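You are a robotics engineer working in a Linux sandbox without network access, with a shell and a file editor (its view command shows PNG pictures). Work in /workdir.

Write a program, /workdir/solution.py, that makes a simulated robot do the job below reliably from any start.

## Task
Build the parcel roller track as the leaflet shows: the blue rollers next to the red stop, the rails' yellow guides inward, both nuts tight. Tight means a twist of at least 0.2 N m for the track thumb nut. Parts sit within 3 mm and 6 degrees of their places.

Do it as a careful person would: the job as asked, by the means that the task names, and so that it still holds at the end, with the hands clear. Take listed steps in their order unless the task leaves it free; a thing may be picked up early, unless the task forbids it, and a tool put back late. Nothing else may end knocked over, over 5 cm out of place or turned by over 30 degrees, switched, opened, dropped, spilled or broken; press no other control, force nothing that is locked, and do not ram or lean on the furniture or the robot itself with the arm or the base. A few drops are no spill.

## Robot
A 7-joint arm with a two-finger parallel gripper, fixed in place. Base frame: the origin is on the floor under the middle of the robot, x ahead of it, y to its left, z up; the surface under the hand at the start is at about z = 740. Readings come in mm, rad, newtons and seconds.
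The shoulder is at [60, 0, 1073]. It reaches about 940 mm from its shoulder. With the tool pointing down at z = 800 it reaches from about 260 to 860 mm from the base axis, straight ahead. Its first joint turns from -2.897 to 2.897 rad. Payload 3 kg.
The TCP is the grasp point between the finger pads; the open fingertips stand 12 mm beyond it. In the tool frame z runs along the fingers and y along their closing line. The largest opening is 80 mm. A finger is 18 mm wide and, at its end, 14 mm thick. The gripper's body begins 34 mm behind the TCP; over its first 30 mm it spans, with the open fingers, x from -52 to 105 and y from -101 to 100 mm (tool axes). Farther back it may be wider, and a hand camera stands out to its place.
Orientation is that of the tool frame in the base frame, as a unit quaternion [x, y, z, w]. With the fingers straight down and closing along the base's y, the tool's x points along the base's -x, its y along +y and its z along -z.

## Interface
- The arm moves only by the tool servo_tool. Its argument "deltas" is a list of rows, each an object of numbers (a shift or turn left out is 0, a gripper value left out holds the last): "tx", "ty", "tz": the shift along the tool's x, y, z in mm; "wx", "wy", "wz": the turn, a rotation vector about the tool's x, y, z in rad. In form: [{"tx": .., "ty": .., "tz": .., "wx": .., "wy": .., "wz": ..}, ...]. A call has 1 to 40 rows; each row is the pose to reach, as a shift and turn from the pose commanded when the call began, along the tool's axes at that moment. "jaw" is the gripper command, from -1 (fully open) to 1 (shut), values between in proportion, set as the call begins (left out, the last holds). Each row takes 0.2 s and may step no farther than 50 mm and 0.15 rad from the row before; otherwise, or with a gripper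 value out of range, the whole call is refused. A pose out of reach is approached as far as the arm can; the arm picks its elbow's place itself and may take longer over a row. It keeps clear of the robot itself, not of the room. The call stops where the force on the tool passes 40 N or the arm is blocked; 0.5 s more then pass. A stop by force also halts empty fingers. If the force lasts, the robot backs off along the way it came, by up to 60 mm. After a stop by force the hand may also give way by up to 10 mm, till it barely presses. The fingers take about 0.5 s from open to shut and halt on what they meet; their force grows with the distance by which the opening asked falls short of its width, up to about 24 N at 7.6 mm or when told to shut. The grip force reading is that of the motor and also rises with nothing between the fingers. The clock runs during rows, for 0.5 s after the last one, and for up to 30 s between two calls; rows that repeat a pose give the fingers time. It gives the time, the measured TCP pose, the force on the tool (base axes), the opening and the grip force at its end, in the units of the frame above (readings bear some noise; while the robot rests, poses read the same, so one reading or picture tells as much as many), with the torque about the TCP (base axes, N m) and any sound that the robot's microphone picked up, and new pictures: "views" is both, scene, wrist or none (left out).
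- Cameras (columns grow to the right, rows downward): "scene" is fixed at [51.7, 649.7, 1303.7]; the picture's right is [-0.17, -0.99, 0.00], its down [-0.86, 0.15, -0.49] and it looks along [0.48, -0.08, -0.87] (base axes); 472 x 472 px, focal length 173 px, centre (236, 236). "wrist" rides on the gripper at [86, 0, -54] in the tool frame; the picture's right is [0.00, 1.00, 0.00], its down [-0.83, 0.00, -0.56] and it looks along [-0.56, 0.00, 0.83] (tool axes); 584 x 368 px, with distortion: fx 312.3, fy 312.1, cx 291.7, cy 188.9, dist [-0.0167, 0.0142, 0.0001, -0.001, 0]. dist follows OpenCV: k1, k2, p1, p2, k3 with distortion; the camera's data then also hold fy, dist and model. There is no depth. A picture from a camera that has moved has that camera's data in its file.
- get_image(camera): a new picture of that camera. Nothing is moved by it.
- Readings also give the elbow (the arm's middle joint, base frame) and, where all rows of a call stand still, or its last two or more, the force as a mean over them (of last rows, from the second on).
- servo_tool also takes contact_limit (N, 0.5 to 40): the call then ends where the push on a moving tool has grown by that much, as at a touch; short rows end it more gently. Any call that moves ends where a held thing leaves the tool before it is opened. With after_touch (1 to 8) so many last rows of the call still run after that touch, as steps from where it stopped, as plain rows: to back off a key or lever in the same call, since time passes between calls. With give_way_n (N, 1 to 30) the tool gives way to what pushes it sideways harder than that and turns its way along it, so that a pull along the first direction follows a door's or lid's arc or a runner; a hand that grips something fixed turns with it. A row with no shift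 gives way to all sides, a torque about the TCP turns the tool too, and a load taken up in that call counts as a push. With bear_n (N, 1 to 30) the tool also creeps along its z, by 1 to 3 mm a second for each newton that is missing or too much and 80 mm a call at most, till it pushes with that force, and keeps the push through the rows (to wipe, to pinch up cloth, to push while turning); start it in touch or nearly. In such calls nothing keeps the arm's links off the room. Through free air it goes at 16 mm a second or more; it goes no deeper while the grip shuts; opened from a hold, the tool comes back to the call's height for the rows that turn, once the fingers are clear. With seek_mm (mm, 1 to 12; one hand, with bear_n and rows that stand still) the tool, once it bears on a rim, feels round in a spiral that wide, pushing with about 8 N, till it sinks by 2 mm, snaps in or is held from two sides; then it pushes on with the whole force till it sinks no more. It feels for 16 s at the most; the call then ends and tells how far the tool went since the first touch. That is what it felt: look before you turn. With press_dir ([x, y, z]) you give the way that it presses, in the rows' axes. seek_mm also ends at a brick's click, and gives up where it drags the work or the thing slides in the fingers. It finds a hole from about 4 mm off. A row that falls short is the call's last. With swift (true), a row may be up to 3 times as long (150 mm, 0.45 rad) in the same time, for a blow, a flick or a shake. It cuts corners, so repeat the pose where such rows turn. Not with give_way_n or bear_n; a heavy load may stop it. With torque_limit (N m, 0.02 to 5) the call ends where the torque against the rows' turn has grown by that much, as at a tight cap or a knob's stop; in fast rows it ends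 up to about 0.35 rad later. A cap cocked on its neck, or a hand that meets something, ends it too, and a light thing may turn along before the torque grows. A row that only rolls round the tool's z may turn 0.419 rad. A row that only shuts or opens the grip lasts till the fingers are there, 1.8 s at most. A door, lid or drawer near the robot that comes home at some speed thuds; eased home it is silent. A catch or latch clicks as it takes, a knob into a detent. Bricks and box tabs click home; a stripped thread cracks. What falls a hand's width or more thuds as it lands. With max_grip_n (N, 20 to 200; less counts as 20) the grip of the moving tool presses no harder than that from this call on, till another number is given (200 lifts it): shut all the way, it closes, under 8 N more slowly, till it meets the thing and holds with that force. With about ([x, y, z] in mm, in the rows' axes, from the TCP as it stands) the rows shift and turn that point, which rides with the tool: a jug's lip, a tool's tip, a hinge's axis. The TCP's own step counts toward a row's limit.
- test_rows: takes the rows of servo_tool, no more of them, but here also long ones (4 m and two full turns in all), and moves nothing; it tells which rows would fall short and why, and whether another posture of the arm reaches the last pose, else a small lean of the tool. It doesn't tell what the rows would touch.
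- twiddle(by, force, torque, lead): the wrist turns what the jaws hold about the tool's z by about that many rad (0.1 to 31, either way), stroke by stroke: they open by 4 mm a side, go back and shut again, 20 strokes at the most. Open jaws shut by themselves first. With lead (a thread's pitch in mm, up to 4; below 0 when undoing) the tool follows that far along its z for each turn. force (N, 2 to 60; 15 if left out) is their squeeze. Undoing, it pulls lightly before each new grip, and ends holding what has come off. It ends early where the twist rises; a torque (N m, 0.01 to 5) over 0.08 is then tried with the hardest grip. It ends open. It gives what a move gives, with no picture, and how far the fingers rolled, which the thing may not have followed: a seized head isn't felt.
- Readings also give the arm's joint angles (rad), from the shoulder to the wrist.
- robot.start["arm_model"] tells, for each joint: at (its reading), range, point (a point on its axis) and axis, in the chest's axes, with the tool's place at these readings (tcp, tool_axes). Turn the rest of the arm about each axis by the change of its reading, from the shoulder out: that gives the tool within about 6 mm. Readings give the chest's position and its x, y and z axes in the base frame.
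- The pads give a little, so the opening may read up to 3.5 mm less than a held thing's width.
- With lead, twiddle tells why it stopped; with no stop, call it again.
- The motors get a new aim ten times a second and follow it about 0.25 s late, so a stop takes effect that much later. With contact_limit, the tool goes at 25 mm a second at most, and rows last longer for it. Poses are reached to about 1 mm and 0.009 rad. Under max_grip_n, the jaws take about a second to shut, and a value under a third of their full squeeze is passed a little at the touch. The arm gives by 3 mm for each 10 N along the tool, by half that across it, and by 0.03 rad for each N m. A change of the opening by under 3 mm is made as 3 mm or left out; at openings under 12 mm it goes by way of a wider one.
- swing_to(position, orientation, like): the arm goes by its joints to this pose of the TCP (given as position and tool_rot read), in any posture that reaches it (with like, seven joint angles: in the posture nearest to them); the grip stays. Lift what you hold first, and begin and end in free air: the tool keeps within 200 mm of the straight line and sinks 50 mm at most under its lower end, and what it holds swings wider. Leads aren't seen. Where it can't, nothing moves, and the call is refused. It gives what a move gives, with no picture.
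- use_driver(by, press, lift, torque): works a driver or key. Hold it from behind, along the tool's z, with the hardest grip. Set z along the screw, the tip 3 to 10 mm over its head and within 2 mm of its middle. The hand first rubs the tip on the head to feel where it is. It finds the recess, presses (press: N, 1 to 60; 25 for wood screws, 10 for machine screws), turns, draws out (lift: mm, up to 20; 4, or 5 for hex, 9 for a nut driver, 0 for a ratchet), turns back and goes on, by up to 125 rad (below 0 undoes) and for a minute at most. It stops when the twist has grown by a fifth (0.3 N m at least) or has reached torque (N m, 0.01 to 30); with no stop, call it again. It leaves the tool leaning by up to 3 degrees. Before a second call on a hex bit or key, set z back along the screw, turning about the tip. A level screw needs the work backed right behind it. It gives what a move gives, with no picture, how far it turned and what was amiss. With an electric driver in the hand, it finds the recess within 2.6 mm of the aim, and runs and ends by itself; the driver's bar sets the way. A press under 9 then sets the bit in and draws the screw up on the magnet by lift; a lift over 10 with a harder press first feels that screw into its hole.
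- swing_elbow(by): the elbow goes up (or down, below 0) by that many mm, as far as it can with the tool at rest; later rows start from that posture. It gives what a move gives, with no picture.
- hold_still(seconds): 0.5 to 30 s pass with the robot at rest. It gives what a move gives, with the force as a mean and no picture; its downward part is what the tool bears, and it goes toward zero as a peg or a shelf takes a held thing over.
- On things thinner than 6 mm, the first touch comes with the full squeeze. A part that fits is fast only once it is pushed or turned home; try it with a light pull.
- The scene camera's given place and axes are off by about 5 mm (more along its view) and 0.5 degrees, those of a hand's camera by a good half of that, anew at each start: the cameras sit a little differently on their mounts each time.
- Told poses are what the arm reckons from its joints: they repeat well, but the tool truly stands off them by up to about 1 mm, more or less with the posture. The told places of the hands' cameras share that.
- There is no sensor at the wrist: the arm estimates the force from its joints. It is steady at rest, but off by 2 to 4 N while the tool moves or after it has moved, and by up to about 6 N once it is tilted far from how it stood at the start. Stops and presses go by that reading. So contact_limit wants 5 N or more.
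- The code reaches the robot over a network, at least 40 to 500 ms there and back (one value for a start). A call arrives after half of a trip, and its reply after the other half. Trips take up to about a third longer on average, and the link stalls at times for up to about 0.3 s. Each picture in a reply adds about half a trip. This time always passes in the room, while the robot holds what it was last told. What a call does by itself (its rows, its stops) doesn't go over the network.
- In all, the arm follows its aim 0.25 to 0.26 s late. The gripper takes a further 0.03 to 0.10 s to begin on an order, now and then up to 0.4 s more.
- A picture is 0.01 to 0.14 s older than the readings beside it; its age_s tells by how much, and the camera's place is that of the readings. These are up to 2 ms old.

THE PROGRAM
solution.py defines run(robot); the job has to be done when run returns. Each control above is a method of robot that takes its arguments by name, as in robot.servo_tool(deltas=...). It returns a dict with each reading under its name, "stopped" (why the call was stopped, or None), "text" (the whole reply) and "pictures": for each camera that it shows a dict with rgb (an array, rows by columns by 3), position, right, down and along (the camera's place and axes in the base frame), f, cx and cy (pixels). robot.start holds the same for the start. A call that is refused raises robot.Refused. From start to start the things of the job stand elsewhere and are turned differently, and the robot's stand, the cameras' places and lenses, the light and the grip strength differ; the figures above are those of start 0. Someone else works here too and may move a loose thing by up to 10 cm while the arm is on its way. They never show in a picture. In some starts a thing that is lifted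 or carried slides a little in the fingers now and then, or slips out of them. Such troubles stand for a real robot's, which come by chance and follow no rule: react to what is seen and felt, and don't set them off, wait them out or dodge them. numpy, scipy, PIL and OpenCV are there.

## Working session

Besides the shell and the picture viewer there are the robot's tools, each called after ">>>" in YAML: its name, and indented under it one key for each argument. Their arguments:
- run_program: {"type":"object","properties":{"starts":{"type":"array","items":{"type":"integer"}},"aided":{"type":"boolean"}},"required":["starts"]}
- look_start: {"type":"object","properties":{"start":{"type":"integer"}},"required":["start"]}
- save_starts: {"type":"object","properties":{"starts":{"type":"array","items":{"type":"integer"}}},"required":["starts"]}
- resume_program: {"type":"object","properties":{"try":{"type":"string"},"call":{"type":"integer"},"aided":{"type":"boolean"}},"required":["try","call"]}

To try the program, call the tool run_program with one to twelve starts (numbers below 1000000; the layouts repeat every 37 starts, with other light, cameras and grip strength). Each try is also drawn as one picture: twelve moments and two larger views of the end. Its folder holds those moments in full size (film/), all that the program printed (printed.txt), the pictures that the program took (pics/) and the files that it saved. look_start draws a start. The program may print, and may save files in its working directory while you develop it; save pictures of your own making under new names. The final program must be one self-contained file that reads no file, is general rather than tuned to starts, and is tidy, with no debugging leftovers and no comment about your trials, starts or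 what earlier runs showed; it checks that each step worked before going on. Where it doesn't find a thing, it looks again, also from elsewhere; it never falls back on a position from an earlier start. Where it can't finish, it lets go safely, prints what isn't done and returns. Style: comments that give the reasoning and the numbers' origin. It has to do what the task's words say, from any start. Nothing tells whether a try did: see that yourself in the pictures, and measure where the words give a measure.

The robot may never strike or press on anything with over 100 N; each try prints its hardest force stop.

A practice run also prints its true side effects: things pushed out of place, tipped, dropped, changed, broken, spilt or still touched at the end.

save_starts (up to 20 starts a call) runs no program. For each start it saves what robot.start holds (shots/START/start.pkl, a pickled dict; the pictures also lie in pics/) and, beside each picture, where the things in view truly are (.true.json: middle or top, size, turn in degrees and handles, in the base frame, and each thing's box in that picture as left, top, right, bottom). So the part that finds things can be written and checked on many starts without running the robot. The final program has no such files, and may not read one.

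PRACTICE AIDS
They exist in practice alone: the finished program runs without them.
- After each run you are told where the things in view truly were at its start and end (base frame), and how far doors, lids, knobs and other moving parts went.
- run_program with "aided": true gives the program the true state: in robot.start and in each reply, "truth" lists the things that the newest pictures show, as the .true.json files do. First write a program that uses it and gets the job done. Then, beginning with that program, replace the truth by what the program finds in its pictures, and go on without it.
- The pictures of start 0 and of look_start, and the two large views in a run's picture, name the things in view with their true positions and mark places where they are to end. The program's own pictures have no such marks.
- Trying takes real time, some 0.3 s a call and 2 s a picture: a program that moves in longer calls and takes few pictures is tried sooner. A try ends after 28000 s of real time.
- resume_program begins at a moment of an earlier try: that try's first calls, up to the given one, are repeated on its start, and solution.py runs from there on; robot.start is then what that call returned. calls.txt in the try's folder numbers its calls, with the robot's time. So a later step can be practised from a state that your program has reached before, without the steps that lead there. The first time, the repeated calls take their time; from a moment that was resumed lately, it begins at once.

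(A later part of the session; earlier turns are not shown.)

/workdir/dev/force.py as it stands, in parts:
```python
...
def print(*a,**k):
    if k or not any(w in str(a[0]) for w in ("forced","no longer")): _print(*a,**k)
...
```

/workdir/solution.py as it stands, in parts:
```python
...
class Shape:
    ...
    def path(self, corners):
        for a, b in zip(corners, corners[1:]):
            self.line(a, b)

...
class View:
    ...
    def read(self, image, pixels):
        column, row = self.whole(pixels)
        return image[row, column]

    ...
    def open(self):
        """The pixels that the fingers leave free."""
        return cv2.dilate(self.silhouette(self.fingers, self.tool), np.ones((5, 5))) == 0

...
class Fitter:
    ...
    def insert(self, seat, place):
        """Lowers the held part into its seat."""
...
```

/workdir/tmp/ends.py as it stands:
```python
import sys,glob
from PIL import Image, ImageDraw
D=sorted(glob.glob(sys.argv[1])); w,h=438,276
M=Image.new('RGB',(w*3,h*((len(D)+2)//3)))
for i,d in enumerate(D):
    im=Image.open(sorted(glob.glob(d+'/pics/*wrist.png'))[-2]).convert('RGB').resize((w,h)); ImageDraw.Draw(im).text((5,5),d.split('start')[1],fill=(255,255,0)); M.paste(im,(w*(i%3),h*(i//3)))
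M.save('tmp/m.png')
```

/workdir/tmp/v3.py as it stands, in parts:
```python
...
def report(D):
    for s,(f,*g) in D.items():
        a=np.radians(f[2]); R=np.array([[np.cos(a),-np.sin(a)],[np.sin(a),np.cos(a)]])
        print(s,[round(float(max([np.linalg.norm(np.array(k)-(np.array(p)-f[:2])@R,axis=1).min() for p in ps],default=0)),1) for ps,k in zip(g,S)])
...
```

View /workdir/tmp/m.png

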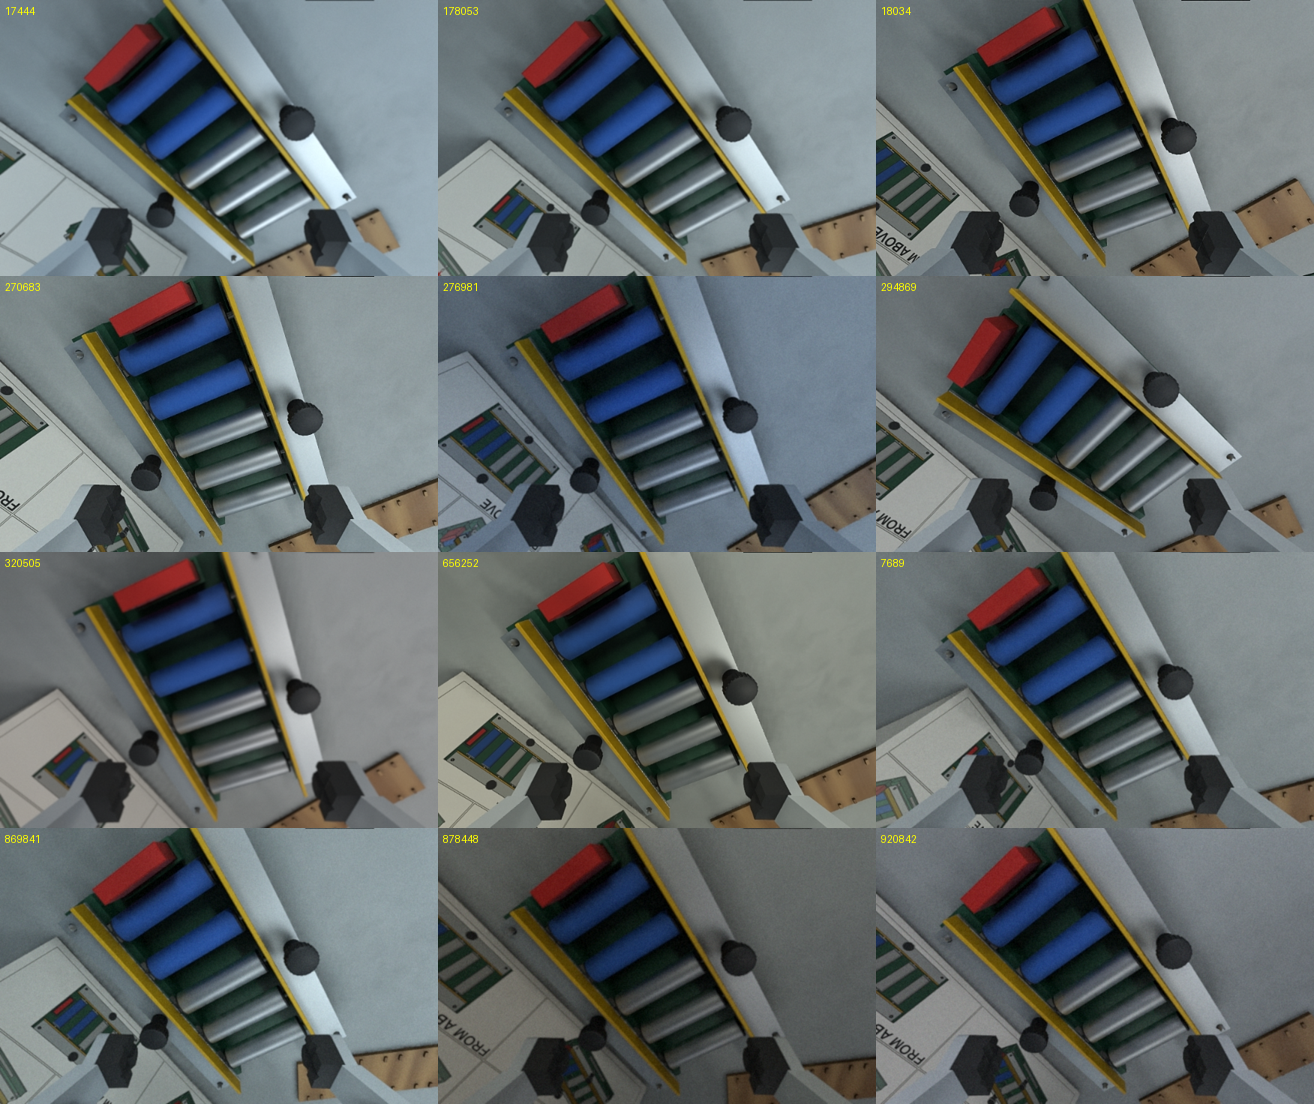

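>>> run_program:
  starts: [810076,55444,966575,533915,816925,338246,767697,722203,901860,261455,978701,716827]

```text
start 810076: the program ran to its end; ended at 1234 s after 337 calls; force stops 0; side effects: none; picture: runs/054_start810076/film.png
truly, at the start (base frame, mm): track frame middle [697.0, 182.0, 769.0], turned -92.0 degrees; bearing block middle [467.0, -35.0, 751.0], turned -102.0 degrees; bearing block middle [472.0, 26.0, 751.0], turned -75.0 degrees; bearing block middle [452.0, -152.0, 751.0], turned -69.0 degrees; bearing block middle [576.0, 88.0, 751.0], turned -100.0 degrees; bearing block middle [610.0, -113.0, 751.0], turned -99.0 degrees; bearing block middle [625.0, -220.0, 751.0], turned -64.0 degrees; bearing block middle [637.0, 7.0, 751.0], turned -79.0 degrees; bearing block middle [519.0, -49.0, 751.0], turned -123.0 degrees; bearing block middle [558.0, -130.0, 751.0], turned -125.0 degrees; bearing block middle [522.0, 23.0, 751.0], turned -113.0 degrees; steel roller middle [505.0, 454.0, 759.0], turned 11.0 degrees; steel roller middle [560.0, 465.0, 759.0], turned 11.0 degrees; steel roller middle [670.0, 488.0, 759.0], turned 11.0 degrees; blue brake roller middle [450.0, 443.0, 759.0], turned 11.0 degrees; blue brake roller middle [615.0, 476.0, 759.0], turned 11.0 degrees
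truly, at the end (base frame, mm): track frame middle [696.0, 181.0, 769.0], turned -92.0 degrees; bearing block middle [761.0, 229.0, 771.0], turned -92.0 degrees; bearing block middle [760.0, 179.0, 771.0], turned -92.0 degrees; bearing block middle [763.0, 279.0, 771.0], turned 88.0 degrees; bearing block middle [757.0, 129.0, 771.0], turned -92.0 degrees; steel roller middle [695.0, 182.0, 777.0], turned -92.0 degrees; steel roller middle [698.0, 232.0, 777.0], turned -92.0 degrees; steel roller middle [701.0, 282.0, 777.0], turned -92.0 degrees; blue brake roller middle [694.0, 132.0, 777.0], turned -92.0 degrees; blue brake roller middle [692.0, 82.0, 777.0], turned -92.0 degrees; guide rail middle [624.0, 184.0, 793.0], turned 88.0 degrees; guide rail middle [768.0, 178.0, 793.0], turned -92.0 degrees; track thumb nut middle [776.0, 178.0, 802.0], turned -146.0 degrees; track thumb nut middle [616.0, 184.0, 802.0], turned -145.0 degrees; track leaflet middle [920.0, 253.0, 873.0], turned -95.0 degrees; ribbed board middle [563.0, 466.0, 745.0], turned -79.0 degrees
The track is built and both nuts are tight.

start 55444: the program ran to its end; ended at 1323 s after 359 calls; force stops 0; side effects: none; picture: runs/054_start55444/film.png
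truly, at the start (base frame, mm): track frame middle [374.0, 603.0, 769.0], turned -47.0 degrees; bearing block middle [335.0, 371.0, 751.0], turned -37.0 degrees; bearing block middle [354.0, 308.0, 751.0], turned -29.0 degrees; bearing block middle [506.0, 249.0, 751.0], turned -48.0 degrees; bearing block middle [374.0, 377.0, 751.0], turned -61.0 degrees; bearing block middle [379.0, 250.0, 751.0], turned -60.0 degrees; bearing block middle [436.0, 287.0, 751.0], turned -35.0 degrees; bearing block middle [424.0, 402.0, 751.0], turned -62.0 degrees; bearing block middle [447.0, 337.0, 751.0], turned -47.0 degrees; bearing block middle [461.0, 447.0, 751.0], turned -22.0 degrees; steel roller middle [33.0, 668.0, 759.0], turned 32.0 degrees; steel roller middle [81.0, 697.0, 759.0], turned 32.0 degrees; steel roller middle [176.0, 756.0, 759.0], turned 32.0 degrees; blue brake roller middle [-14.0, 638.0, 759.0], turned 32.0 degrees; blue brake roller middle [129.0, 727.0, 759.0], turned 32.0 degrees; guide rail middle [212.0, 403.0, 751.0], turned -52.0 degrees
truly, at the end (base frame, mm): track frame middle [372.0, 601.0, 769.0], turned -48.0 degrees; bearing block middle [453.0, 608.0, 771.0], turned -48.0 degrees; bearing block middle [419.0, 645.0, 771.0], turned -47.0 degrees; bearing block middle [385.0, 682.0, 771.0], turned -48.0 degrees; bearing block middle [352.0, 718.0, 771.0], turned 133.0 degrees; steel roller middle [372.0, 601.0, 777.0], turned -47.0 degrees; steel roller middle [337.0, 637.0, 777.0], turned -47.0 degrees; steel roller middle [304.0, 675.0, 777.0], turned -47.0 degrees; blue brake roller middle [405.0, 564.0, 777.0], turned -48.0 degrees; guide rail middle [319.0, 554.0, 793.0], turned 132.0 degrees; guide rail middle [425.0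, 650.0, 793.0], turned -48.0 degrees; track thumb nut middle [313.0, 547.0, 802.0], turned -25.0 degrees; track thumb nut middle [431.0, 656.0, 802.0], turned -80.0 degrees; track leaflet middle [536.0, 792.0, 873.0], turned -46.0 degrees; ribbed board middle [80.0, 697.0, 745.0], turned -58.0 degrees
far nut: things are no longer where they were
The track is built and both nuts are tight.

start 966575: the program ran to its end; ended at 986 s after 319 calls; force stops 0; side effects: none; picture: runs/054_start966575/film.png
truly, at the start (base frame, mm): track frame middle [346.0, 577.0, 769.0], turned -49.0 degrees; bearing block middle [359.0, 290.0, 751.0], turned -37.0 degrees; bearing block middle [402.0, 276.0, 751.0], turned -30.0 degrees; bearing block middle [360.0, 352.0, 751.0], turned -26.0 degrees; bearing block middle [417.0, 316.0, 751.0], turned -44.0 degrees; bearing block middle [367.0, 227.0, 751.0], turned -52.0 degrees; bearing block middle [424.0, 407.0, 751.0], turned -77.0 degrees; bearing block middle [559.0, 401.0, 751.0], turned -54.0 degrees; bearing block middle [490.0, 331.0, 751.0], turned -81.0 degrees; bearing block middle [540.0, 511.0, 751.0], turned -30.0 degrees; steel roller middle [39.0, 690.0, 759.0], turned 59.0 degrees; steel roller middle [68.0, 738.0, 759.0], turned 59.0 degrees; steel roller middle [125.0, 834.0, 759.0], turned 59.0 degrees; blue brake roller middle [10.0, 642.0, 759.0], turned 59.0 degrees; blue brake roller middle [96.0, 786.0, 759.0], turned 59.0 degrees; guide rail middle [195.0, 440.0, 751.0], turned -41.0 degrees
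truly, at the end (base frame, mm): track frame middle [346.0, 577.0, 769.0], turned -49.0 degrees; bearing block middle [427.0, 580.0, 771.0], turned -49.0 degrees; bearing block middle [362.0, 656.0, 771.0], turned -49.0 degrees; bearing block middle [329.0, 694.0, 771.0], turned 131.0 degrees; bearing block middle [394.0, 618.0, 771.0], turned -50.0 degrees; steel roller middle [346.0, 577.0, 777.0], turned -50.0 degrees; steel roller middle [313.0, 615.0, 777.0], turned -49.0 degrees; steel roller middle [281.0, 653.0, 777.0], turned -49.0 degrees; blue brake roller middle [379.0, 539.0, 777.0], turned -49.0 degrees; guide rail middle [292.0, 530.0, 793.0], turned 131.0 degrees; guide rail middle [401.0, 625.0, 793.0], turned -49.0 degrees; track thumb nut middle [407.0, 629.0, 802.0], turned -14.0 degrees; track thumb nut middle [285.0, 525.0, 802.0], turned -128.0 degrees; track leaflet middle [515.0, 761.0, 873.0], turned -43.0 degrees; ribbed board middle [68.0, 739.0, 745.0], turned -31.0 degrees
block at -50 in the far wall: things are no longer where they were
The track is built and both nuts are tight.

start 533915: the program ran to its end; ended at 1004 s after 313 calls; force stops 0; side effects: none; picture: runs/054_start533915/film.png
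truly, at the start (base frame, mm): track frame middle [337.0, 590.0, 769.0], turned -43.0 degrees; bearing block middle [552.0, 270.0, 751.0], turned -40.0 degrees; bearing block middle [394.0, 325.0, 751.0], turned -52.0 degrees; bearing block middle [522.0, 248.0, 751.0], turned -42.0 degrees; bearing block middle [400.0, 378.0, 751.0], turned -52.0 degrees; bearing block middle [516.0, 447.0, 751.0], turned -65.0 degrees; bearing block middle [478.0, 321.0, 751.0], turned -37.0 degrees; bearing block middle [478.0, 436.0, 751.0], turned -68.0 degrees; steel roller middle [15.0, 678.0, 759.0], turned 33.0 degrees; steel roller middle [62.0, 709.0, 759.0], turned 33.0 degrees; steel roller middle [157.0, 769.0, 759.0], turned 33.0 degrees; blue brake roller middle [-32.0, 648.0, 759.0], turned 33.0 degrees; blue brake roller middle [110.0, 739.0, 759.0], turned 33.0 degrees; guide rail middle [131.0, 460.0, 751.0], turned -46.0 degrees; guide rail middle [231.0, 460.0, 751.0], turned -41.0 degrees; red end stop middle [537.0, 354.0, 771.0], turned 52.0 degrees
truly, at the end (base frame, mm): track frame middle [337.0, 589.0, 769.0], turned -43.0 degrees; bearing block middle [380.0, 636.0, 771.0], turned -43.0 degrees; bearing block middle [344.0, 670.0, 771.0], turned -43.0 degrees; bearing block middle [417.0, 602.0, 771.0], turned -43.0 degrees; bearing block middle [308.0, 704.0, 771.0], turned -43.0 degrees; steel roller middle [337.0, 589.0, 777.0], turned -43.0 degrees; steel roller middle [301.0, 623.0, 777.0], turned -43.0 degrees; steel roller middle [264.0, 657.0, 777.0], turned -43.0 degrees; blue brake roller middle [373.0, 555.0, 777.0], turned -43.0 degrees; guide rail middle [386.0, 642.0, 793.0], turned -43.0 degrees; guide rail middle [287.0, 537.0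, 793.0], turned 137.0 degrees; track thumb nut middle [391.0, 647.0, 802.0], turned -85.0 degrees; track thumb nut middle [282.0, 531.0, 802.0], turned -87.0 degrees; track leaflet middle [445.0, 810.0, 873.0], turned -41.0 degrees; ribbed board middle [63.0, 709.0, 745.0], turned -57.0 degrees
The track is built and both nuts are tight.

start 816925: the program ran to its end; ended at 1447 s after 375 calls; force stops 0; side effects: none; picture: runs/054_start816925/film.png
truly, at the start (base frame, mm): track frame middle [384.0, 609.0, 769.0], turned -42.0 degrees; bearing block middle [366.0, 309.0, 751.0], turned -51.0 degrees; bearing block middle [307.0, 348.0, 751.0], turned -58.0 degrees; bearing block middle [544.0, 267.0, 751.0], turned -71.0 degrees; bearing block middle [360.0, 391.0, 751.0], turned -45.0 degrees; bearing block middle [401.0, 330.0, 751.0], turned -43.0 degrees; bearing block middle [425.0, 301.0, 751.0], turned -49.0 degrees; bearing block middle [519.0, 459.0, 751.0], turned -70.0 degrees; bearing block middle [432.0, 349.0, 751.0], turned -80.0 degrees; bearing block middle [560.0, 375.0, 751.0], turned -53.0 degrees; bearing block middle [517.0, 405.0, 751.0], turned -54.0 degrees; steel roller middle [33.0, 677.0, 759.0], turned 56.0 degrees; steel roller middle [64.0, 724.0, 759.0], turned 56.0 degrees; steel roller middle [127.0, 816.0, 759.0], turned 56.0 degrees; blue brake roller middle [1.0, 631.0, 759.0], turned 56.0 degrees; blue brake roller middle [96.0, 770.0, 759.0], turned 56.0 degrees
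truly, at the end (base frame, mm): track frame middle [384.0, 608.0, 769.0], turned -43.0 degrees; bearing block middle [354.0, 723.0, 771.0], turned -42.0 degrees; bearing block middle [464.0, 621.0, 771.0], turned -42.0 degrees; bearing block middle [428.0, 656.0, 771.0], turned -43.0 degrees; bearing block middle [391.0, 689.0, 771.0], turned -43.0 degrees; steel roller middle [384.0, 609.0, 777.0], turned -43.0 degrees; steel roller middle [347.0, 643.0, 777.0], turned -43.0 degrees; steel roller middle [311.0, 676.0, 777.0], turned -42.0 degrees; blue brake roller middle [421.0, 574.0, 777.0], turned -42.0 degrees; blue brake roller middle [458.0, 541.0, 777.0], turned -42.0 degrees; guide rail middle [336.0, 555.0, 793.0], turned 137.0 degrees; guide rail middle [433.0, 661.0, 793.0], turned -43.0 degrees; red end stop middle [480.0, 521.0, 777.0], turned 138.0 degrees; track thumb nut middle [330.0, 549.0, 802.0], turned -27.0 degrees; track thumb nut middle [438.0, 667.0, 802.0], turned -66.0 degrees; track leaflet middle [613.0, 698.0, 873.0], turned -45.0 degrees
block at -100 in the near wall: the part slipped out of the fingers
block at 100 in the near wall: the part slipped out of the fingers
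The track is built and both nuts are tight.

start 338246: the program ran to its end; ended at 1098 s after 337 calls; force stops 0; side effects: none; picture: runs/054_start338246/film.png
truly, at the start (base frame, mm): track frame middle [701.0, 151.0, 769.0], turned -93.0 degrees; bearing block middle [421.0, -62.0, 751.0], turned -113.0 degrees; bearing block middle [451.0, -2.0, 751.0], turned -86.0 degrees; bearing block middle [462.0, -110.0, 751.0], turned -117.0 degrees; bearing block middle [616.0, -106.0, 751.0], turned -114.0 degrees; bearing block middle [509.0, -27.0, 751.0], turned -79.0 degrees; bearing block middle [503.0, -152.0, 751.0], turned -64.0 degrees; bearing block middle [587.0, -48.0, 751.0], turned -81.0 degrees; bearing block middle [676.0, -25.0, 751.0], turned -108.0 degrees; bearing block middle [469.0, -44.0, 751.0], turned -112.0 degrees; bearing block middle [633.0, -44.0, 751.0], turned -96.0 degrees; steel roller middle [537.0, 446.0, 759.0], turned -16.0 degrees; steel roller middle [590.0, 431.0, 759.0], turned -16.0 degrees; steel roller middle [698.0, 399.0, 759.0], turned -16.0 degrees; blue brake roller middle [483.0, 462.0, 759.0], turned -16.0 degrees; blue brake roller middle [644.0, 415.0, 759.0], turned -16.0 degrees
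truly, at the end (base frame, mm): track frame middle [700.0, 151.0, 769.0], turned -93.0 degrees; bearing block middle [764.0, 147.0, 771.0], turned -93.0 degrees; bearing block middle [761.0, 97.0, 771.0], turned -94.0 degrees; bearing block middle [767.0, 197.0, 771.0], turned -93.0 degrees; bearing block middle [770.0, 247.0, 771.0], turned -93.0 degrees; steel roller middle [701.0, 151.0, 777.0], turned -93.0 degrees; steel roller middle [704.0, 201.0, 777.0], turned -93.0 degrees; steel roller middle [706.0, 251.0, 777.0], turned -93.0 degrees; blue brake roller middle [698.0, 102.0, 777.0], turned -93.0 degrees; blue brake roller middle [695.0, 51.0, 777.0], turned -93.0 degrees; guide rail middle [628.0, 156.0, 793.0], turned 87.0 degrees; guide rail middle [772.0, 147.0, 793.0], turned -93.0 degrees; red end stop middle [693.0, 21.0, 777.0], turned 87.0 degrees; track thumb nut middle [620.0, 155.0, 802.0], turned -84.0 degrees; track thumb nut middle [780.0, 146.0, 802.0], turned -90.0 degrees; track leaflet middle [933.0, 229.0, 873.0], turned -90.0 degrees
The track is built and both nuts are tight.

start 767697: the program ran to its end; ended at 1108 s after 323 calls; force stops 0; side effects: none; picture: runs/054_start767697/film.png
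truly, at the start (base frame, mm): track frame middle [351.0, 572.0, 769.0], turned -40.0 degrees; bearing block middle [315.0, 271.0, 751.0], turned -53.0 degrees; bearing block middle [344.0, 291.0, 751.0], turned -68.0 degrees; bearing block middle [394.0, 238.0, 751.0], turned -35.0 degrees; bearing block middle [372.0, 362.0, 751.0], turned -54.0 degrees; bearing block middle [417.0, 335.0, 751.0], turned -47.0 degrees; bearing block middle [547.0, 290.0, 751.0], turned -10.0 degrees; bearing block middle [426.0, 369.0, 751.0], turned -61.0 degrees; bearing block middle [453.0, 302.0, 751.0], turned -31.0 degrees; bearing block middle [501.0, 280.0, 751.0], turned -24.0 degrees; bearing block middle [462.0, 428.0, 751.0], turned -42.0 degrees; steel roller middle [113.0, 739.0, 759.0], turned 40.0 degrees; steel roller middle [156.0, 774.0, 759.0], turned 40.0 degrees; steel roller middle [243.0, 846.0, 759.0], turned 40.0 degrees; blue brake roller middle [70.0, 703.0, 759.0], turned 40.0 degrees; blue brake roller middle [199.0, 810.0, 759.0], turned 40.0 degrees
truly, at the end (base frame, mm): track frame middle [349.0, 570.0, 769.0], turned -41.0 degrees; bearing block middle [429.0, 586.0, 771.0], turned -41.0 degrees; bearing block middle [353.0, 652.0, 771.0], turned -41.0 degrees; bearing block middle [316.0, 684.0, 771.0], turned -41.0 degrees; bearing block middle [391.0, 619.0, 771.0], turned -41.0 degrees; steel roller middle [349.0, 571.0, 777.0], turned -41.0 degrees; steel roller middle [311.0, 604.0, 777.0], turned -41.0 degrees; steel roller middle [273.0, 635.0, 777.0], turned 139.0 degrees; blue brake roller middle [386.0, 538.0, 777.0], turned -41.0 degrees; guide rail middle [302.0, 517.0, 793.0], turned 139.0 degrees; guide rail middle [396.0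, 626.0, 793.0], turned -41.0 degrees; red end stop middle [447.0, 486.0, 777.0], turned 140.0 degrees; track thumb nut middle [297.0, 510.0, 802.0], turned -152.0 degrees; track thumb nut middle [402.0, 631.0, 802.0], turned -71.0 degrees; ribbed board middle [156.0, 774.0, 745.0], turned -50.0 degrees; track leaflet middle [461.0, 849.0, 873.0], turned -46.0 degrees
The track is built and both nuts are tight.

start 722203: the program ran to its end; ended at 989 s after 321 calls; force stops 0; side effects: none; picture: runs/054_start722203/film.png
truly, at the start (base frame, mm): track frame middle [350.0, 570.0, 769.0], turned -43.0 degrees; bearing block middle [383.0, 243.0, 751.0], turned -43.0 degrees; bearing block middle [546.0, 221.0, 751.0], turned -63.0 degrees; bearing block middle [335.0, 368.0, 751.0], turned -68.0 degrees; bearing block middle [414.0, 321.0, 751.0], turned -24.0 degrees; bearing block middle [403.0, 211.0, 751.0], turned -54.0 degrees; bearing block middle [505.0, 432.0, 751.0], turned -35.0 degrees; bearing block middle [532.0, 394.0, 751.0], turned -53.0 degrees; bearing block middle [565.0, 427.0, 751.0], turned -65.0 degrees; bearing block middle [429.0, 370.0, 751.0], turned -38.0 degrees; steel roller middle [124.0, 719.0, 759.0], turned 40.0 degrees; steel roller middle [167.0, 755.0, 759.0], turned 40.0 degrees; steel roller middle [253.0, 827.0, 759.0], turned 40.0 degrees; blue brake roller middle [81.0, 683.0, 759.0], turned 40.0 degrees; blue brake roller middle [210.0, 791.0, 759.0], turned 40.0 degrees; guide rail middle [180.0, 449.0, 751.0], turned -52.0 degrees
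truly, at the end (base frame, mm): track frame middle [350.0, 570.0, 769.0], turned -43.0 degrees; bearing block middle [321.0, 686.0, 771.0], turned -43.0 degrees; bearing block middle [358.0, 651.0, 771.0], turned -44.0 degrees; bearing block middle [430.0, 582.0, 771.0], turned -43.0 degrees; bearing block middle [394.0, 617.0, 771.0], turned -43.0 degrees; steel roller middle [350.0, 571.0, 777.0], turned -43.0 degrees; steel roller middle [313.0, 605.0, 777.0], turned -44.0 degrees; steel roller middle [277.0, 639.0, 777.0], turned -43.0 degrees; blue brake roller middle [387.0, 537.0, 777.0], turned -43.0 degrees; blue brake roller middle [423.0, 502.0, 777.0], turned -43.0 degrees; guide rail middle [301.0, 518.0, 793.0], turned 137.0 degrees; guide rail middle [399.0, 623.0, 793.0], turned -43.0 degrees; red end stop middle [444.0, 482.0, 777.0], turned 137.0 degrees; track thumb nut middle [295.0, 512.0, 802.0], turned -70.0 degrees; track thumb nut middle [405.0, 628.0, 802.0], turned -49.0 degrees; ribbed board middle [168.0, 756.0, 745.0], turned -50.0 degrees
The track is built and both nuts are tight.

start 901860: the program ran to its end; ended at 1003 s after 316 calls; force stops 0; side effects: none; picture: runs/054_start901860/film.png
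truly, at the start (base frame, mm): track frame middle [365.0, 627.0, 769.0], turned -45.0 degrees; bearing block middle [336.0, 311.0, 751.0], turned -24.0 degrees; bearing block middle [517.0, 255.0, 751.0], turned -44.0 degrees; bearing block middle [351.0, 241.0, 751.0], turned -24.0 degrees; bearing block middle [389.0, 291.0, 751.0], turned -61.0 degrees; bearing block middle [360.0, 355.0, 751.0], turned -40.0 degrees; bearing block middle [449.0, 298.0, 751.0], turned -79.0 degrees; bearing block middle [522.0, 448.0, 751.0], turned -35.0 degrees; bearing block middle [447.0, 386.0, 751.0], turned -50.0 degrees; bearing block middle [429.0, 225.0, 751.0], turned -71.0 degrees; bearing block middle [333.0, 483.0, 751.0], turned -27.0 degrees; steel roller middle [80.0, 693.0, 759.0], turned 65.0 degrees; steel roller middle [104.0, 744.0, 759.0], turned 65.0 degrees; steel roller middle [151.0, 845.0, 759.0], turned 65.0 degrees; blue brake roller middle [57.0, 642.0, 759.0], turned 65.0 degrees; blue brake roller middle [128.0, 795.0, 759.0], turned 65.0 degrees
truly, at the end (base frame, mm): track frame middle [365.0, 627.0, 769.0], turned -45.0 degrees; bearing block middle [340.0, 743.0, 771.0], turned -45.0 degrees; bearing block middle [410.0, 673.0, 771.0], turned -45.0 degrees; bearing block middle [446.0, 637.0, 771.0], turned -45.0 degrees; bearing block middle [375.0, 708.0, 771.0], turned -45.0 degrees; steel roller middle [365.0, 628.0, 777.0], turned -45.0 degrees; steel roller middle [330.0, 662.0, 777.0], turned -45.0 degrees; steel roller middle [294.0, 697.0, 777.0], turned -45.0 degrees; blue brake roller middle [400.0, 591.0, 777.0], turned -45.0 degrees; blue brake roller middle [436.0, 556.0, 777.0], turned -45.0 degrees; guide rail middle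 [313.0, 576.0, 793.0], turned 135.0 degrees; guide rail middle [416.0, 678.0, 793.0], turned -45.0 degrees; red end stop middle [457.0, 536.0, 777.0], turned 136.0 degrees; track thumb nut middle [309.0, 570.0, 802.0], turned -80.0 degrees; track thumb nut middle [421.0, 684.0, 802.0], turned -65.0 degrees; track leaflet middle [586.0, 743.0, 873.0], turned -47.0 degrees
block at 0 in the near wall: the part slipped out of the fingers
The track is built and both nuts are tight.

start 261455: the program ran to its end; ended at 1259 s after 350 calls; force stops 0; side effects: none; picture: runs/054_start261455/film.png
truly, at the start (base frame, mm): track frame middle [379.0, 612.0, 769.0], turned -42.0 degrees; bearing block middle [319.0, 322.0, 751.0], turned -33.0 degrees; bearing block middle [292.0, 283.0, 751.0], turned -35.0 degrees; bearing block middle [266.0, 325.0, 751.0], turned -11.0 degrees; bearing block middle [375.0, 356.0, 751.0], turned -19.0 degrees; bearing block middle [424.0, 222.0, 751.0], turned -51.0 degrees; bearing block middle [385.0, 397.0, 751.0], turned -9.0 degrees; bearing block middle [556.0, 406.0, 751.0], turned -14.0 degrees; bearing block middle [399.0, 298.0, 751.0], turned -54.0 degrees; bearing block middle [433.0, 405.0, 751.0], turned -47.0 degrees; steel roller middle [23.0, 691.0, 759.0], turned 45.0 degrees; steel roller middle [63.0, 730.0, 759.0], turned 45.0 degrees; steel roller middle [142.0, 810.0, 759.0], turned 45.0 degrees; blue brake roller middle [-16.0, 651.0, 759.0], turned 45.0 degrees; blue brake roller middle [102.0, 770.0, 759.0], turned 45.0 degrees; guide rail middle [166.0, 455.0, 751.0], turned -40.0 degrees
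truly, at the end (base frame, mm): track frame middle [377.0, 610.0, 769.0], turned -43.0 degrees; bearing block middle [347.0, 725.0, 771.0], turned 137.0 degrees; bearing block middle [457.0, 624.0, 771.0], turned -43.0 degrees; bearing block middle [383.0, 691.0, 771.0], turned -42.0 degrees; bearing block middle [420.0, 658.0, 771.0], turned -43.0 degrees; steel roller middle [378.0, 611.0, 777.0], turned -43.0 degrees; steel roller middle [340.0, 645.0, 777.0], turned -43.0 degrees; steel roller middle [304.0, 678.0, 777.0], turned -43.0 degrees; blue brake roller middle [414.0, 577.0, 777.0], turned -42.0 degrees; blue brake roller middle [450.0, 543.0, 777.0], turned -43.0 degrees; guide rail middle [329.0, 557.0, 793.0], turned 138.0 degrees; guide rail middle [426.0, 663.0, 793.0], turned -43.0 degrees; red end stop middle [473.0, 522.0, 777.0], turned 137.0 degrees; track thumb nut middle [323.0, 551.0, 802.0], turned 11.0 degrees; track thumb nut middle [431.0, 669.0, 802.0], turned -27.0 degrees; track leaflet middle [494.0, 827.0, 873.0], turned -41.0 degrees
block at 0 in the far wall: things are no longer where they were
The track is built and both nuts are tight.

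start 978701: the program ran to its end; ended at 1254 s after 354 calls; force stops 0; side effects: none; picture: runs/054_start978701/film.png
truly, at the start (base frame, mm): track frame middle [342.0, 586.0, 769.0], turned -40.0 degrees; bearing block middle [348.0, 307.0, 751.0], turned -56.0 degrees; bearing block middle [381.0, 216.0, 751.0], turned -39.0 degrees; bearing block middle [467.0, 198.0, 751.0], turned -75.0 degrees; bearing block middle [357.0, 346.0, 751.0], turned -55.0 degrees; bearing block middle [304.0, 278.0, 751.0], turned -38.0 degrees; bearing block middle [421.0, 229.0, 751.0], turned -23.0 degrees; bearing block middle [498.0, 447.0, 751.0], turned -80.0 degrees; bearing block middle [452.0, 341.0, 751.0], turned -37.0 degrees; bearing block middle [449.0, 293.0, 751.0], turned -14.0 degrees; bearing block middle [549.0, 450.0, 751.0], turned -42.0 degrees; steel roller middle [68.0, 683.0, 759.0], turned 46.0 degrees; steel roller middle [106.0, 723.0, 759.0], turned 46.0 degrees; steel roller middle [184.0, 805.0, 759.0], turned 46.0 degrees; blue brake roller middle [29.0, 642.0, 759.0], turned 46.0 degrees; blue brake roller middle [145.0, 764.0, 759.0], turned 46.0 degrees
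truly, at the end (base frame, mm): track frame middle [342.0, 586.0, 769.0], turned -40.0 degrees; bearing block middle [307.0, 698.0, 771.0], turned -40.0 degrees; bearing block middle [345.0, 667.0, 771.0], turned -40.0 degrees; bearing block middle [421.0, 603.0, 771.0], turned -40.0 degrees; bearing block middle [383.0, 635.0, 771.0], turned -40.0 degrees; steel roller middle [341.0, 586.0, 777.0], turned -40.0 degrees; steel roller middle [303.0, 618.0, 777.0], turned -40.0 degrees; steel roller middle [266.0, 650.0, 777.0], turned -40.0 degrees; blue brake roller middle [380.0, 554.0, 777.0], turned -40.0 degrees; blue brake roller middle [418.0, 522.0, 777.0], turned -40.0 degrees; guide rail middle [296.0, 531.0, 793.0], turned 140.0 degrees; guide rail middle [388.0, 641.0, 793.0], turned -40.0 degrees; track thumb nut middle [393.0, 647.0, 802.0], turned -110.0 degrees; track thumb nut middle [290.0, 524.0, 802.0], turned -64.0 degrees; ribbed board middle [108.0, 725.0, 745.0], turned -44.0 degrees; track leaflet middle [591.0, 694.0, 873.0], turned -44.0 degrees
block at -50 in the far wall: the part slipped out of the fingers
The track is built and both nuts are tight.

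start 716827: the program ran to its end; ended at 936 s after 304 calls; force stops 0; side effects: none; picture: runs/054_start716827/film.png
truly, at the start (base frame, mm): track frame middle [355.0, 565.0, 769.0], turned -48.0 degrees; bearing block middle [322.0, 313.0, 751.0], turned -24.0 degrees; bearing block middle [358.0, 267.0, 751.0], turned -31.0 degrees; bearing block middle [392.0, 208.0, 751.0], turned -24.0 degrees; bearing block middle [375.0, 336.0, 751.0], turned -52.0 degrees; bearing block middle [404.0, 278.0, 751.0], turned -22.0 degrees; bearing block middle [537.0, 248.0, 751.0], turned -76.0 degrees; bearing block middle [425.0, 358.0, 751.0], turned -36.0 degrees; bearing block middle [472.0, 337.0, 751.0], turned -57.0 degrees; bearing block middle [579.0, 366.0, 751.0], turned -23.0 degrees; bearing block middle [446.0, 410.0, 751.0], turned -35.0 degrees; guide rail middle [206.0, 441.0, 751.0], turned -42.0 degrees; guide rail middle [262.0, 473.0, 751.0], turned -45.0 degrees; red end stop middle [643.0, 424.0, 771.0], turned 53.0 degrees; track thumb nut middle [536.0, 448.0, 756.0], turned -21.0 degrees; track thumb nut middle [497.0, 388.0, 756.0], turned -58.0 degrees
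truly, at the end (base frame, mm): track frame middle [355.0, 565.0, 769.0], turned -48.0 degrees; bearing block middle [337.0, 682.0, 771.0], turned -49.0 degrees; bearing block middle [436.0, 570.0, 771.0], turned -48.0 degrees; bearing block middle [403.0, 608.0, 771.0], turned -48.0 degrees; bearing block middle [370.0, 645.0, 771.0], turned -48.0 degrees; steel roller middle [355.0, 566.0, 777.0], turned -48.0 degrees; steel roller middle [322.0, 604.0, 777.0], turned -48.0 degrees; steel roller middle [289.0, 640.0, 777.0], turned -48.0 degrees; blue brake roller middle [388.0, 528.0, 777.0], turned -49.0 degrees; guide rail middle [409.0, 613.0, 793.0], turned -49.0 degrees; guide rail middle [301.0, 518.0, 793.0], turned 132.0 degrees; red end stop middle [441.0, 468.0, 777.0], turned 132.0 degrees; track thumb nut middle [415.0, 618.0, 802.0], turned -22.0 degrees; track thumb nut middle [295.0, 512.0, 802.0], turned -135.0 degrees; track leaflet middle [562.0, 743.0, 873.0], turned -43.0 degrees; ribbed board middle [126.0, 766.0, 745.0], turned -73.0 degrees
The track is built and both nuts are tight.
```

```bash
cd /workdir && python tmp/ends.py 'runs/054_*'; python - <<'E'
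import sys; sys.path.insert(0,'tmp')
from v3 import report
report({
810076:((696,181,-92),[(695,182),(698,232),(701,282)],[(694,132),(692,82)],[(624,184),(768,178)],[],[(776,178),(616,184)],[(761,229),(760,179),(763,279),(757,129)]),
55444:((372,601,-48),[(372,601),(337,637),(304,675)],[(405,564)],[(319,554),(425,650)],[],[(313,547),(431,656)],[(453,608),(419,645),(385,682),(352,718)]),
966575:((346,577,-49),[(346,577),(313,615),(281,653)],[(379,539)],[(292,530),(401,625)],[],[(407,629),(285,525)],[(427,580),(362,656),(329,694),(394,618)]),
533915:((337,589,-43),[(337,589),(301,623),(264,657)],[(373,555)],[(386,642),(287,537)],[],[(391,647),(282,531)],[(380,636),(344,670),(417,602),(308,704)]),
816925:((384,608,-43),[(384,609),(347,643),(311,676)],[(421,574),(458,541)],[(336,555),(433,661)],[(480,521)],[(330,549),(438,667)],[(354,723),(464,621),(428,656),(391,689)]),
338246:((700,151,-93),[(701,151),(704,201),(706,251)],[(698,102),(695,51)],[(628,156),(772,147)],[(693,21)],[(620,155),(780,146)],[(764,147),(761,97),(767,197),(770,247)]),
767697:((349,570,-41),[(349,571),(311,604),(273,635)],[(386,538)],[(302,517),(396,626)],[(447,486)],[(297,510),(402,631)],[(429,586),(353,652),(316,684),(391,619)]),
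722203:((350,570,-43),[(350,571),(313,605),(277,639)],[(387,537),(423,502)],[(301,518),(399,623)],[(444,482)],[(295,512),(405,628)],[(321,686),(358,651),(430,582),(394,617)]),
901860:((365,627,-45),[(365,628),(330,662),(294,697)],[(400,591),(436,556)],[(313,576),(416,678)],[(457,536)],[(309,570),(421,684)],[(340,743),(410,673),(446,637),(375,708)]),
261455:((377,610,-43),[(378,611),(340,645),(304,678)],[(414,577),(450,543)],[(329,557),(426,663)],[(473,522)],[(323,551),(431,669)],[(347,725),(457,624),(383,691),(420,658)]),
978701:((342,586,-40),[(341,586),(303,618),(266,650)],[(380,554),(418,522)],[(296,531),(388,641)],[],[(393,647),(290,524)],[(307,698),(345,667),(421,603),(383,635)]),
716827:((355,565,-48),[(355,566),(322,604),(289,640)],[(388,528)],[(409,613),(301,518)],[(441,468)],[(415,618),(295,512)],[(337,682),(436,570),(403,608),(370,645)])})
E
for k in slipped "no longer" "did not get hold" "fell short" "both nuts are tight"; do echo "$k: $(cat runs/05[34]_*/printed.txt | grep -c "$k") in $(grep -l "$k" runs/05[34]_*/printed.txt | wc -l)"; done; cmp solution.py dev/final_v2.py && cmp solution.py runs/054_start716827/solution.py && echo same
```

```text
810076 [1.8, 1.1, 0.5, 0.0, 0.2, 1.2]
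55444 [1.9, 0.5, 1.3, 0.0, 1.5, 1.5]
966575 [0.8, 0.3, 1.0, 0.0, 0.8, 1.3]
533915 [0.6, 0.6, 1.1, 0.0, 0.8, 0.7]
816925 [1.0, 1.5, 1.2, 1.8, 0.7, 1.2]
338246 [1.4, 1.1, 1.2, 0.7, 0.8, 1.0]
767697 [1.2, 1.1, 1.7, 1.0, 0.8, 0.9]
722203 [1.0, 1.2, 0.7, 0.8, 0.7, 1.1]
901860 [1.0, 0.7, 1.1, 0.7, 0.7, 0.8]
261455 [1.4, 1.2, 1.2, 1.3, 0.7, 1.4]
978701 [1.0, 0.7, 0.3, 0.0, 0.9, 1.4]
716827 [1.9, 0.5, 1.3, 1.0, 0.8, 1.4]
slipped: 13 in 8
no longer: 5 in 5
did not get hold: 1 in 1
fell short: 0 in 0
both nuts are tight: 24 in 24
same
```

View /workdir/tmp/m.png

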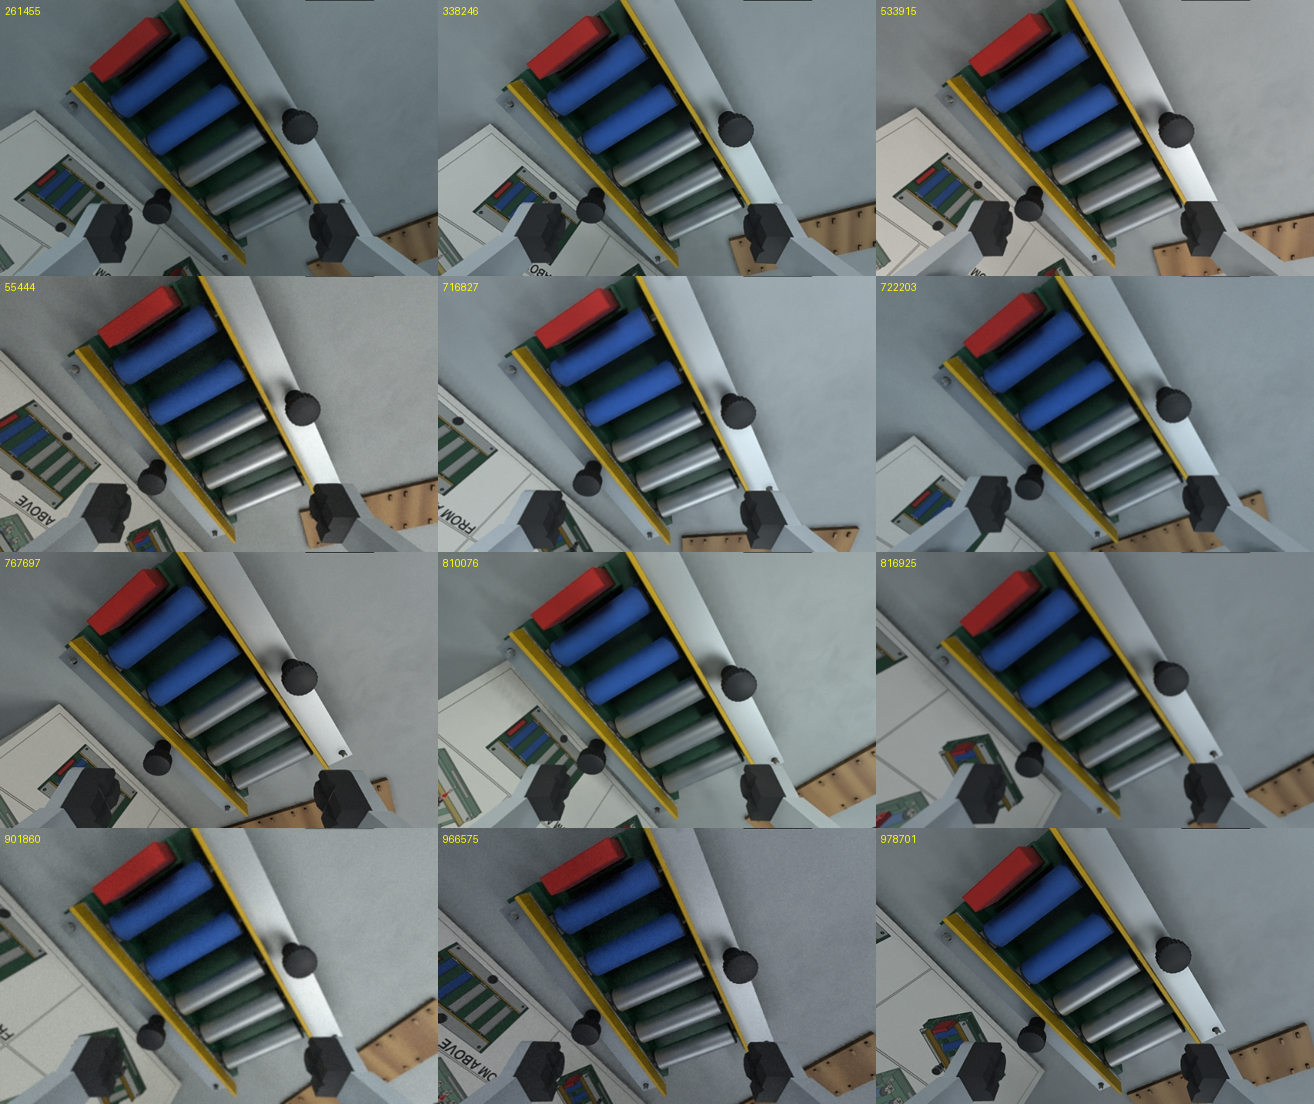

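```bash
cd /workdir && cmp solution.py dev/final_v2.py && echo identical && python3 -c "import ast;ast.parse(open('solution.py').read());print('parses')" && wc -l solution.py && grep -nE "open\(|truth|pickle|imwrite|imread|np\.load|np\.save" solution.py || true
```

```text
identical
parses
2066 solution.py
568:    def open(self):
```

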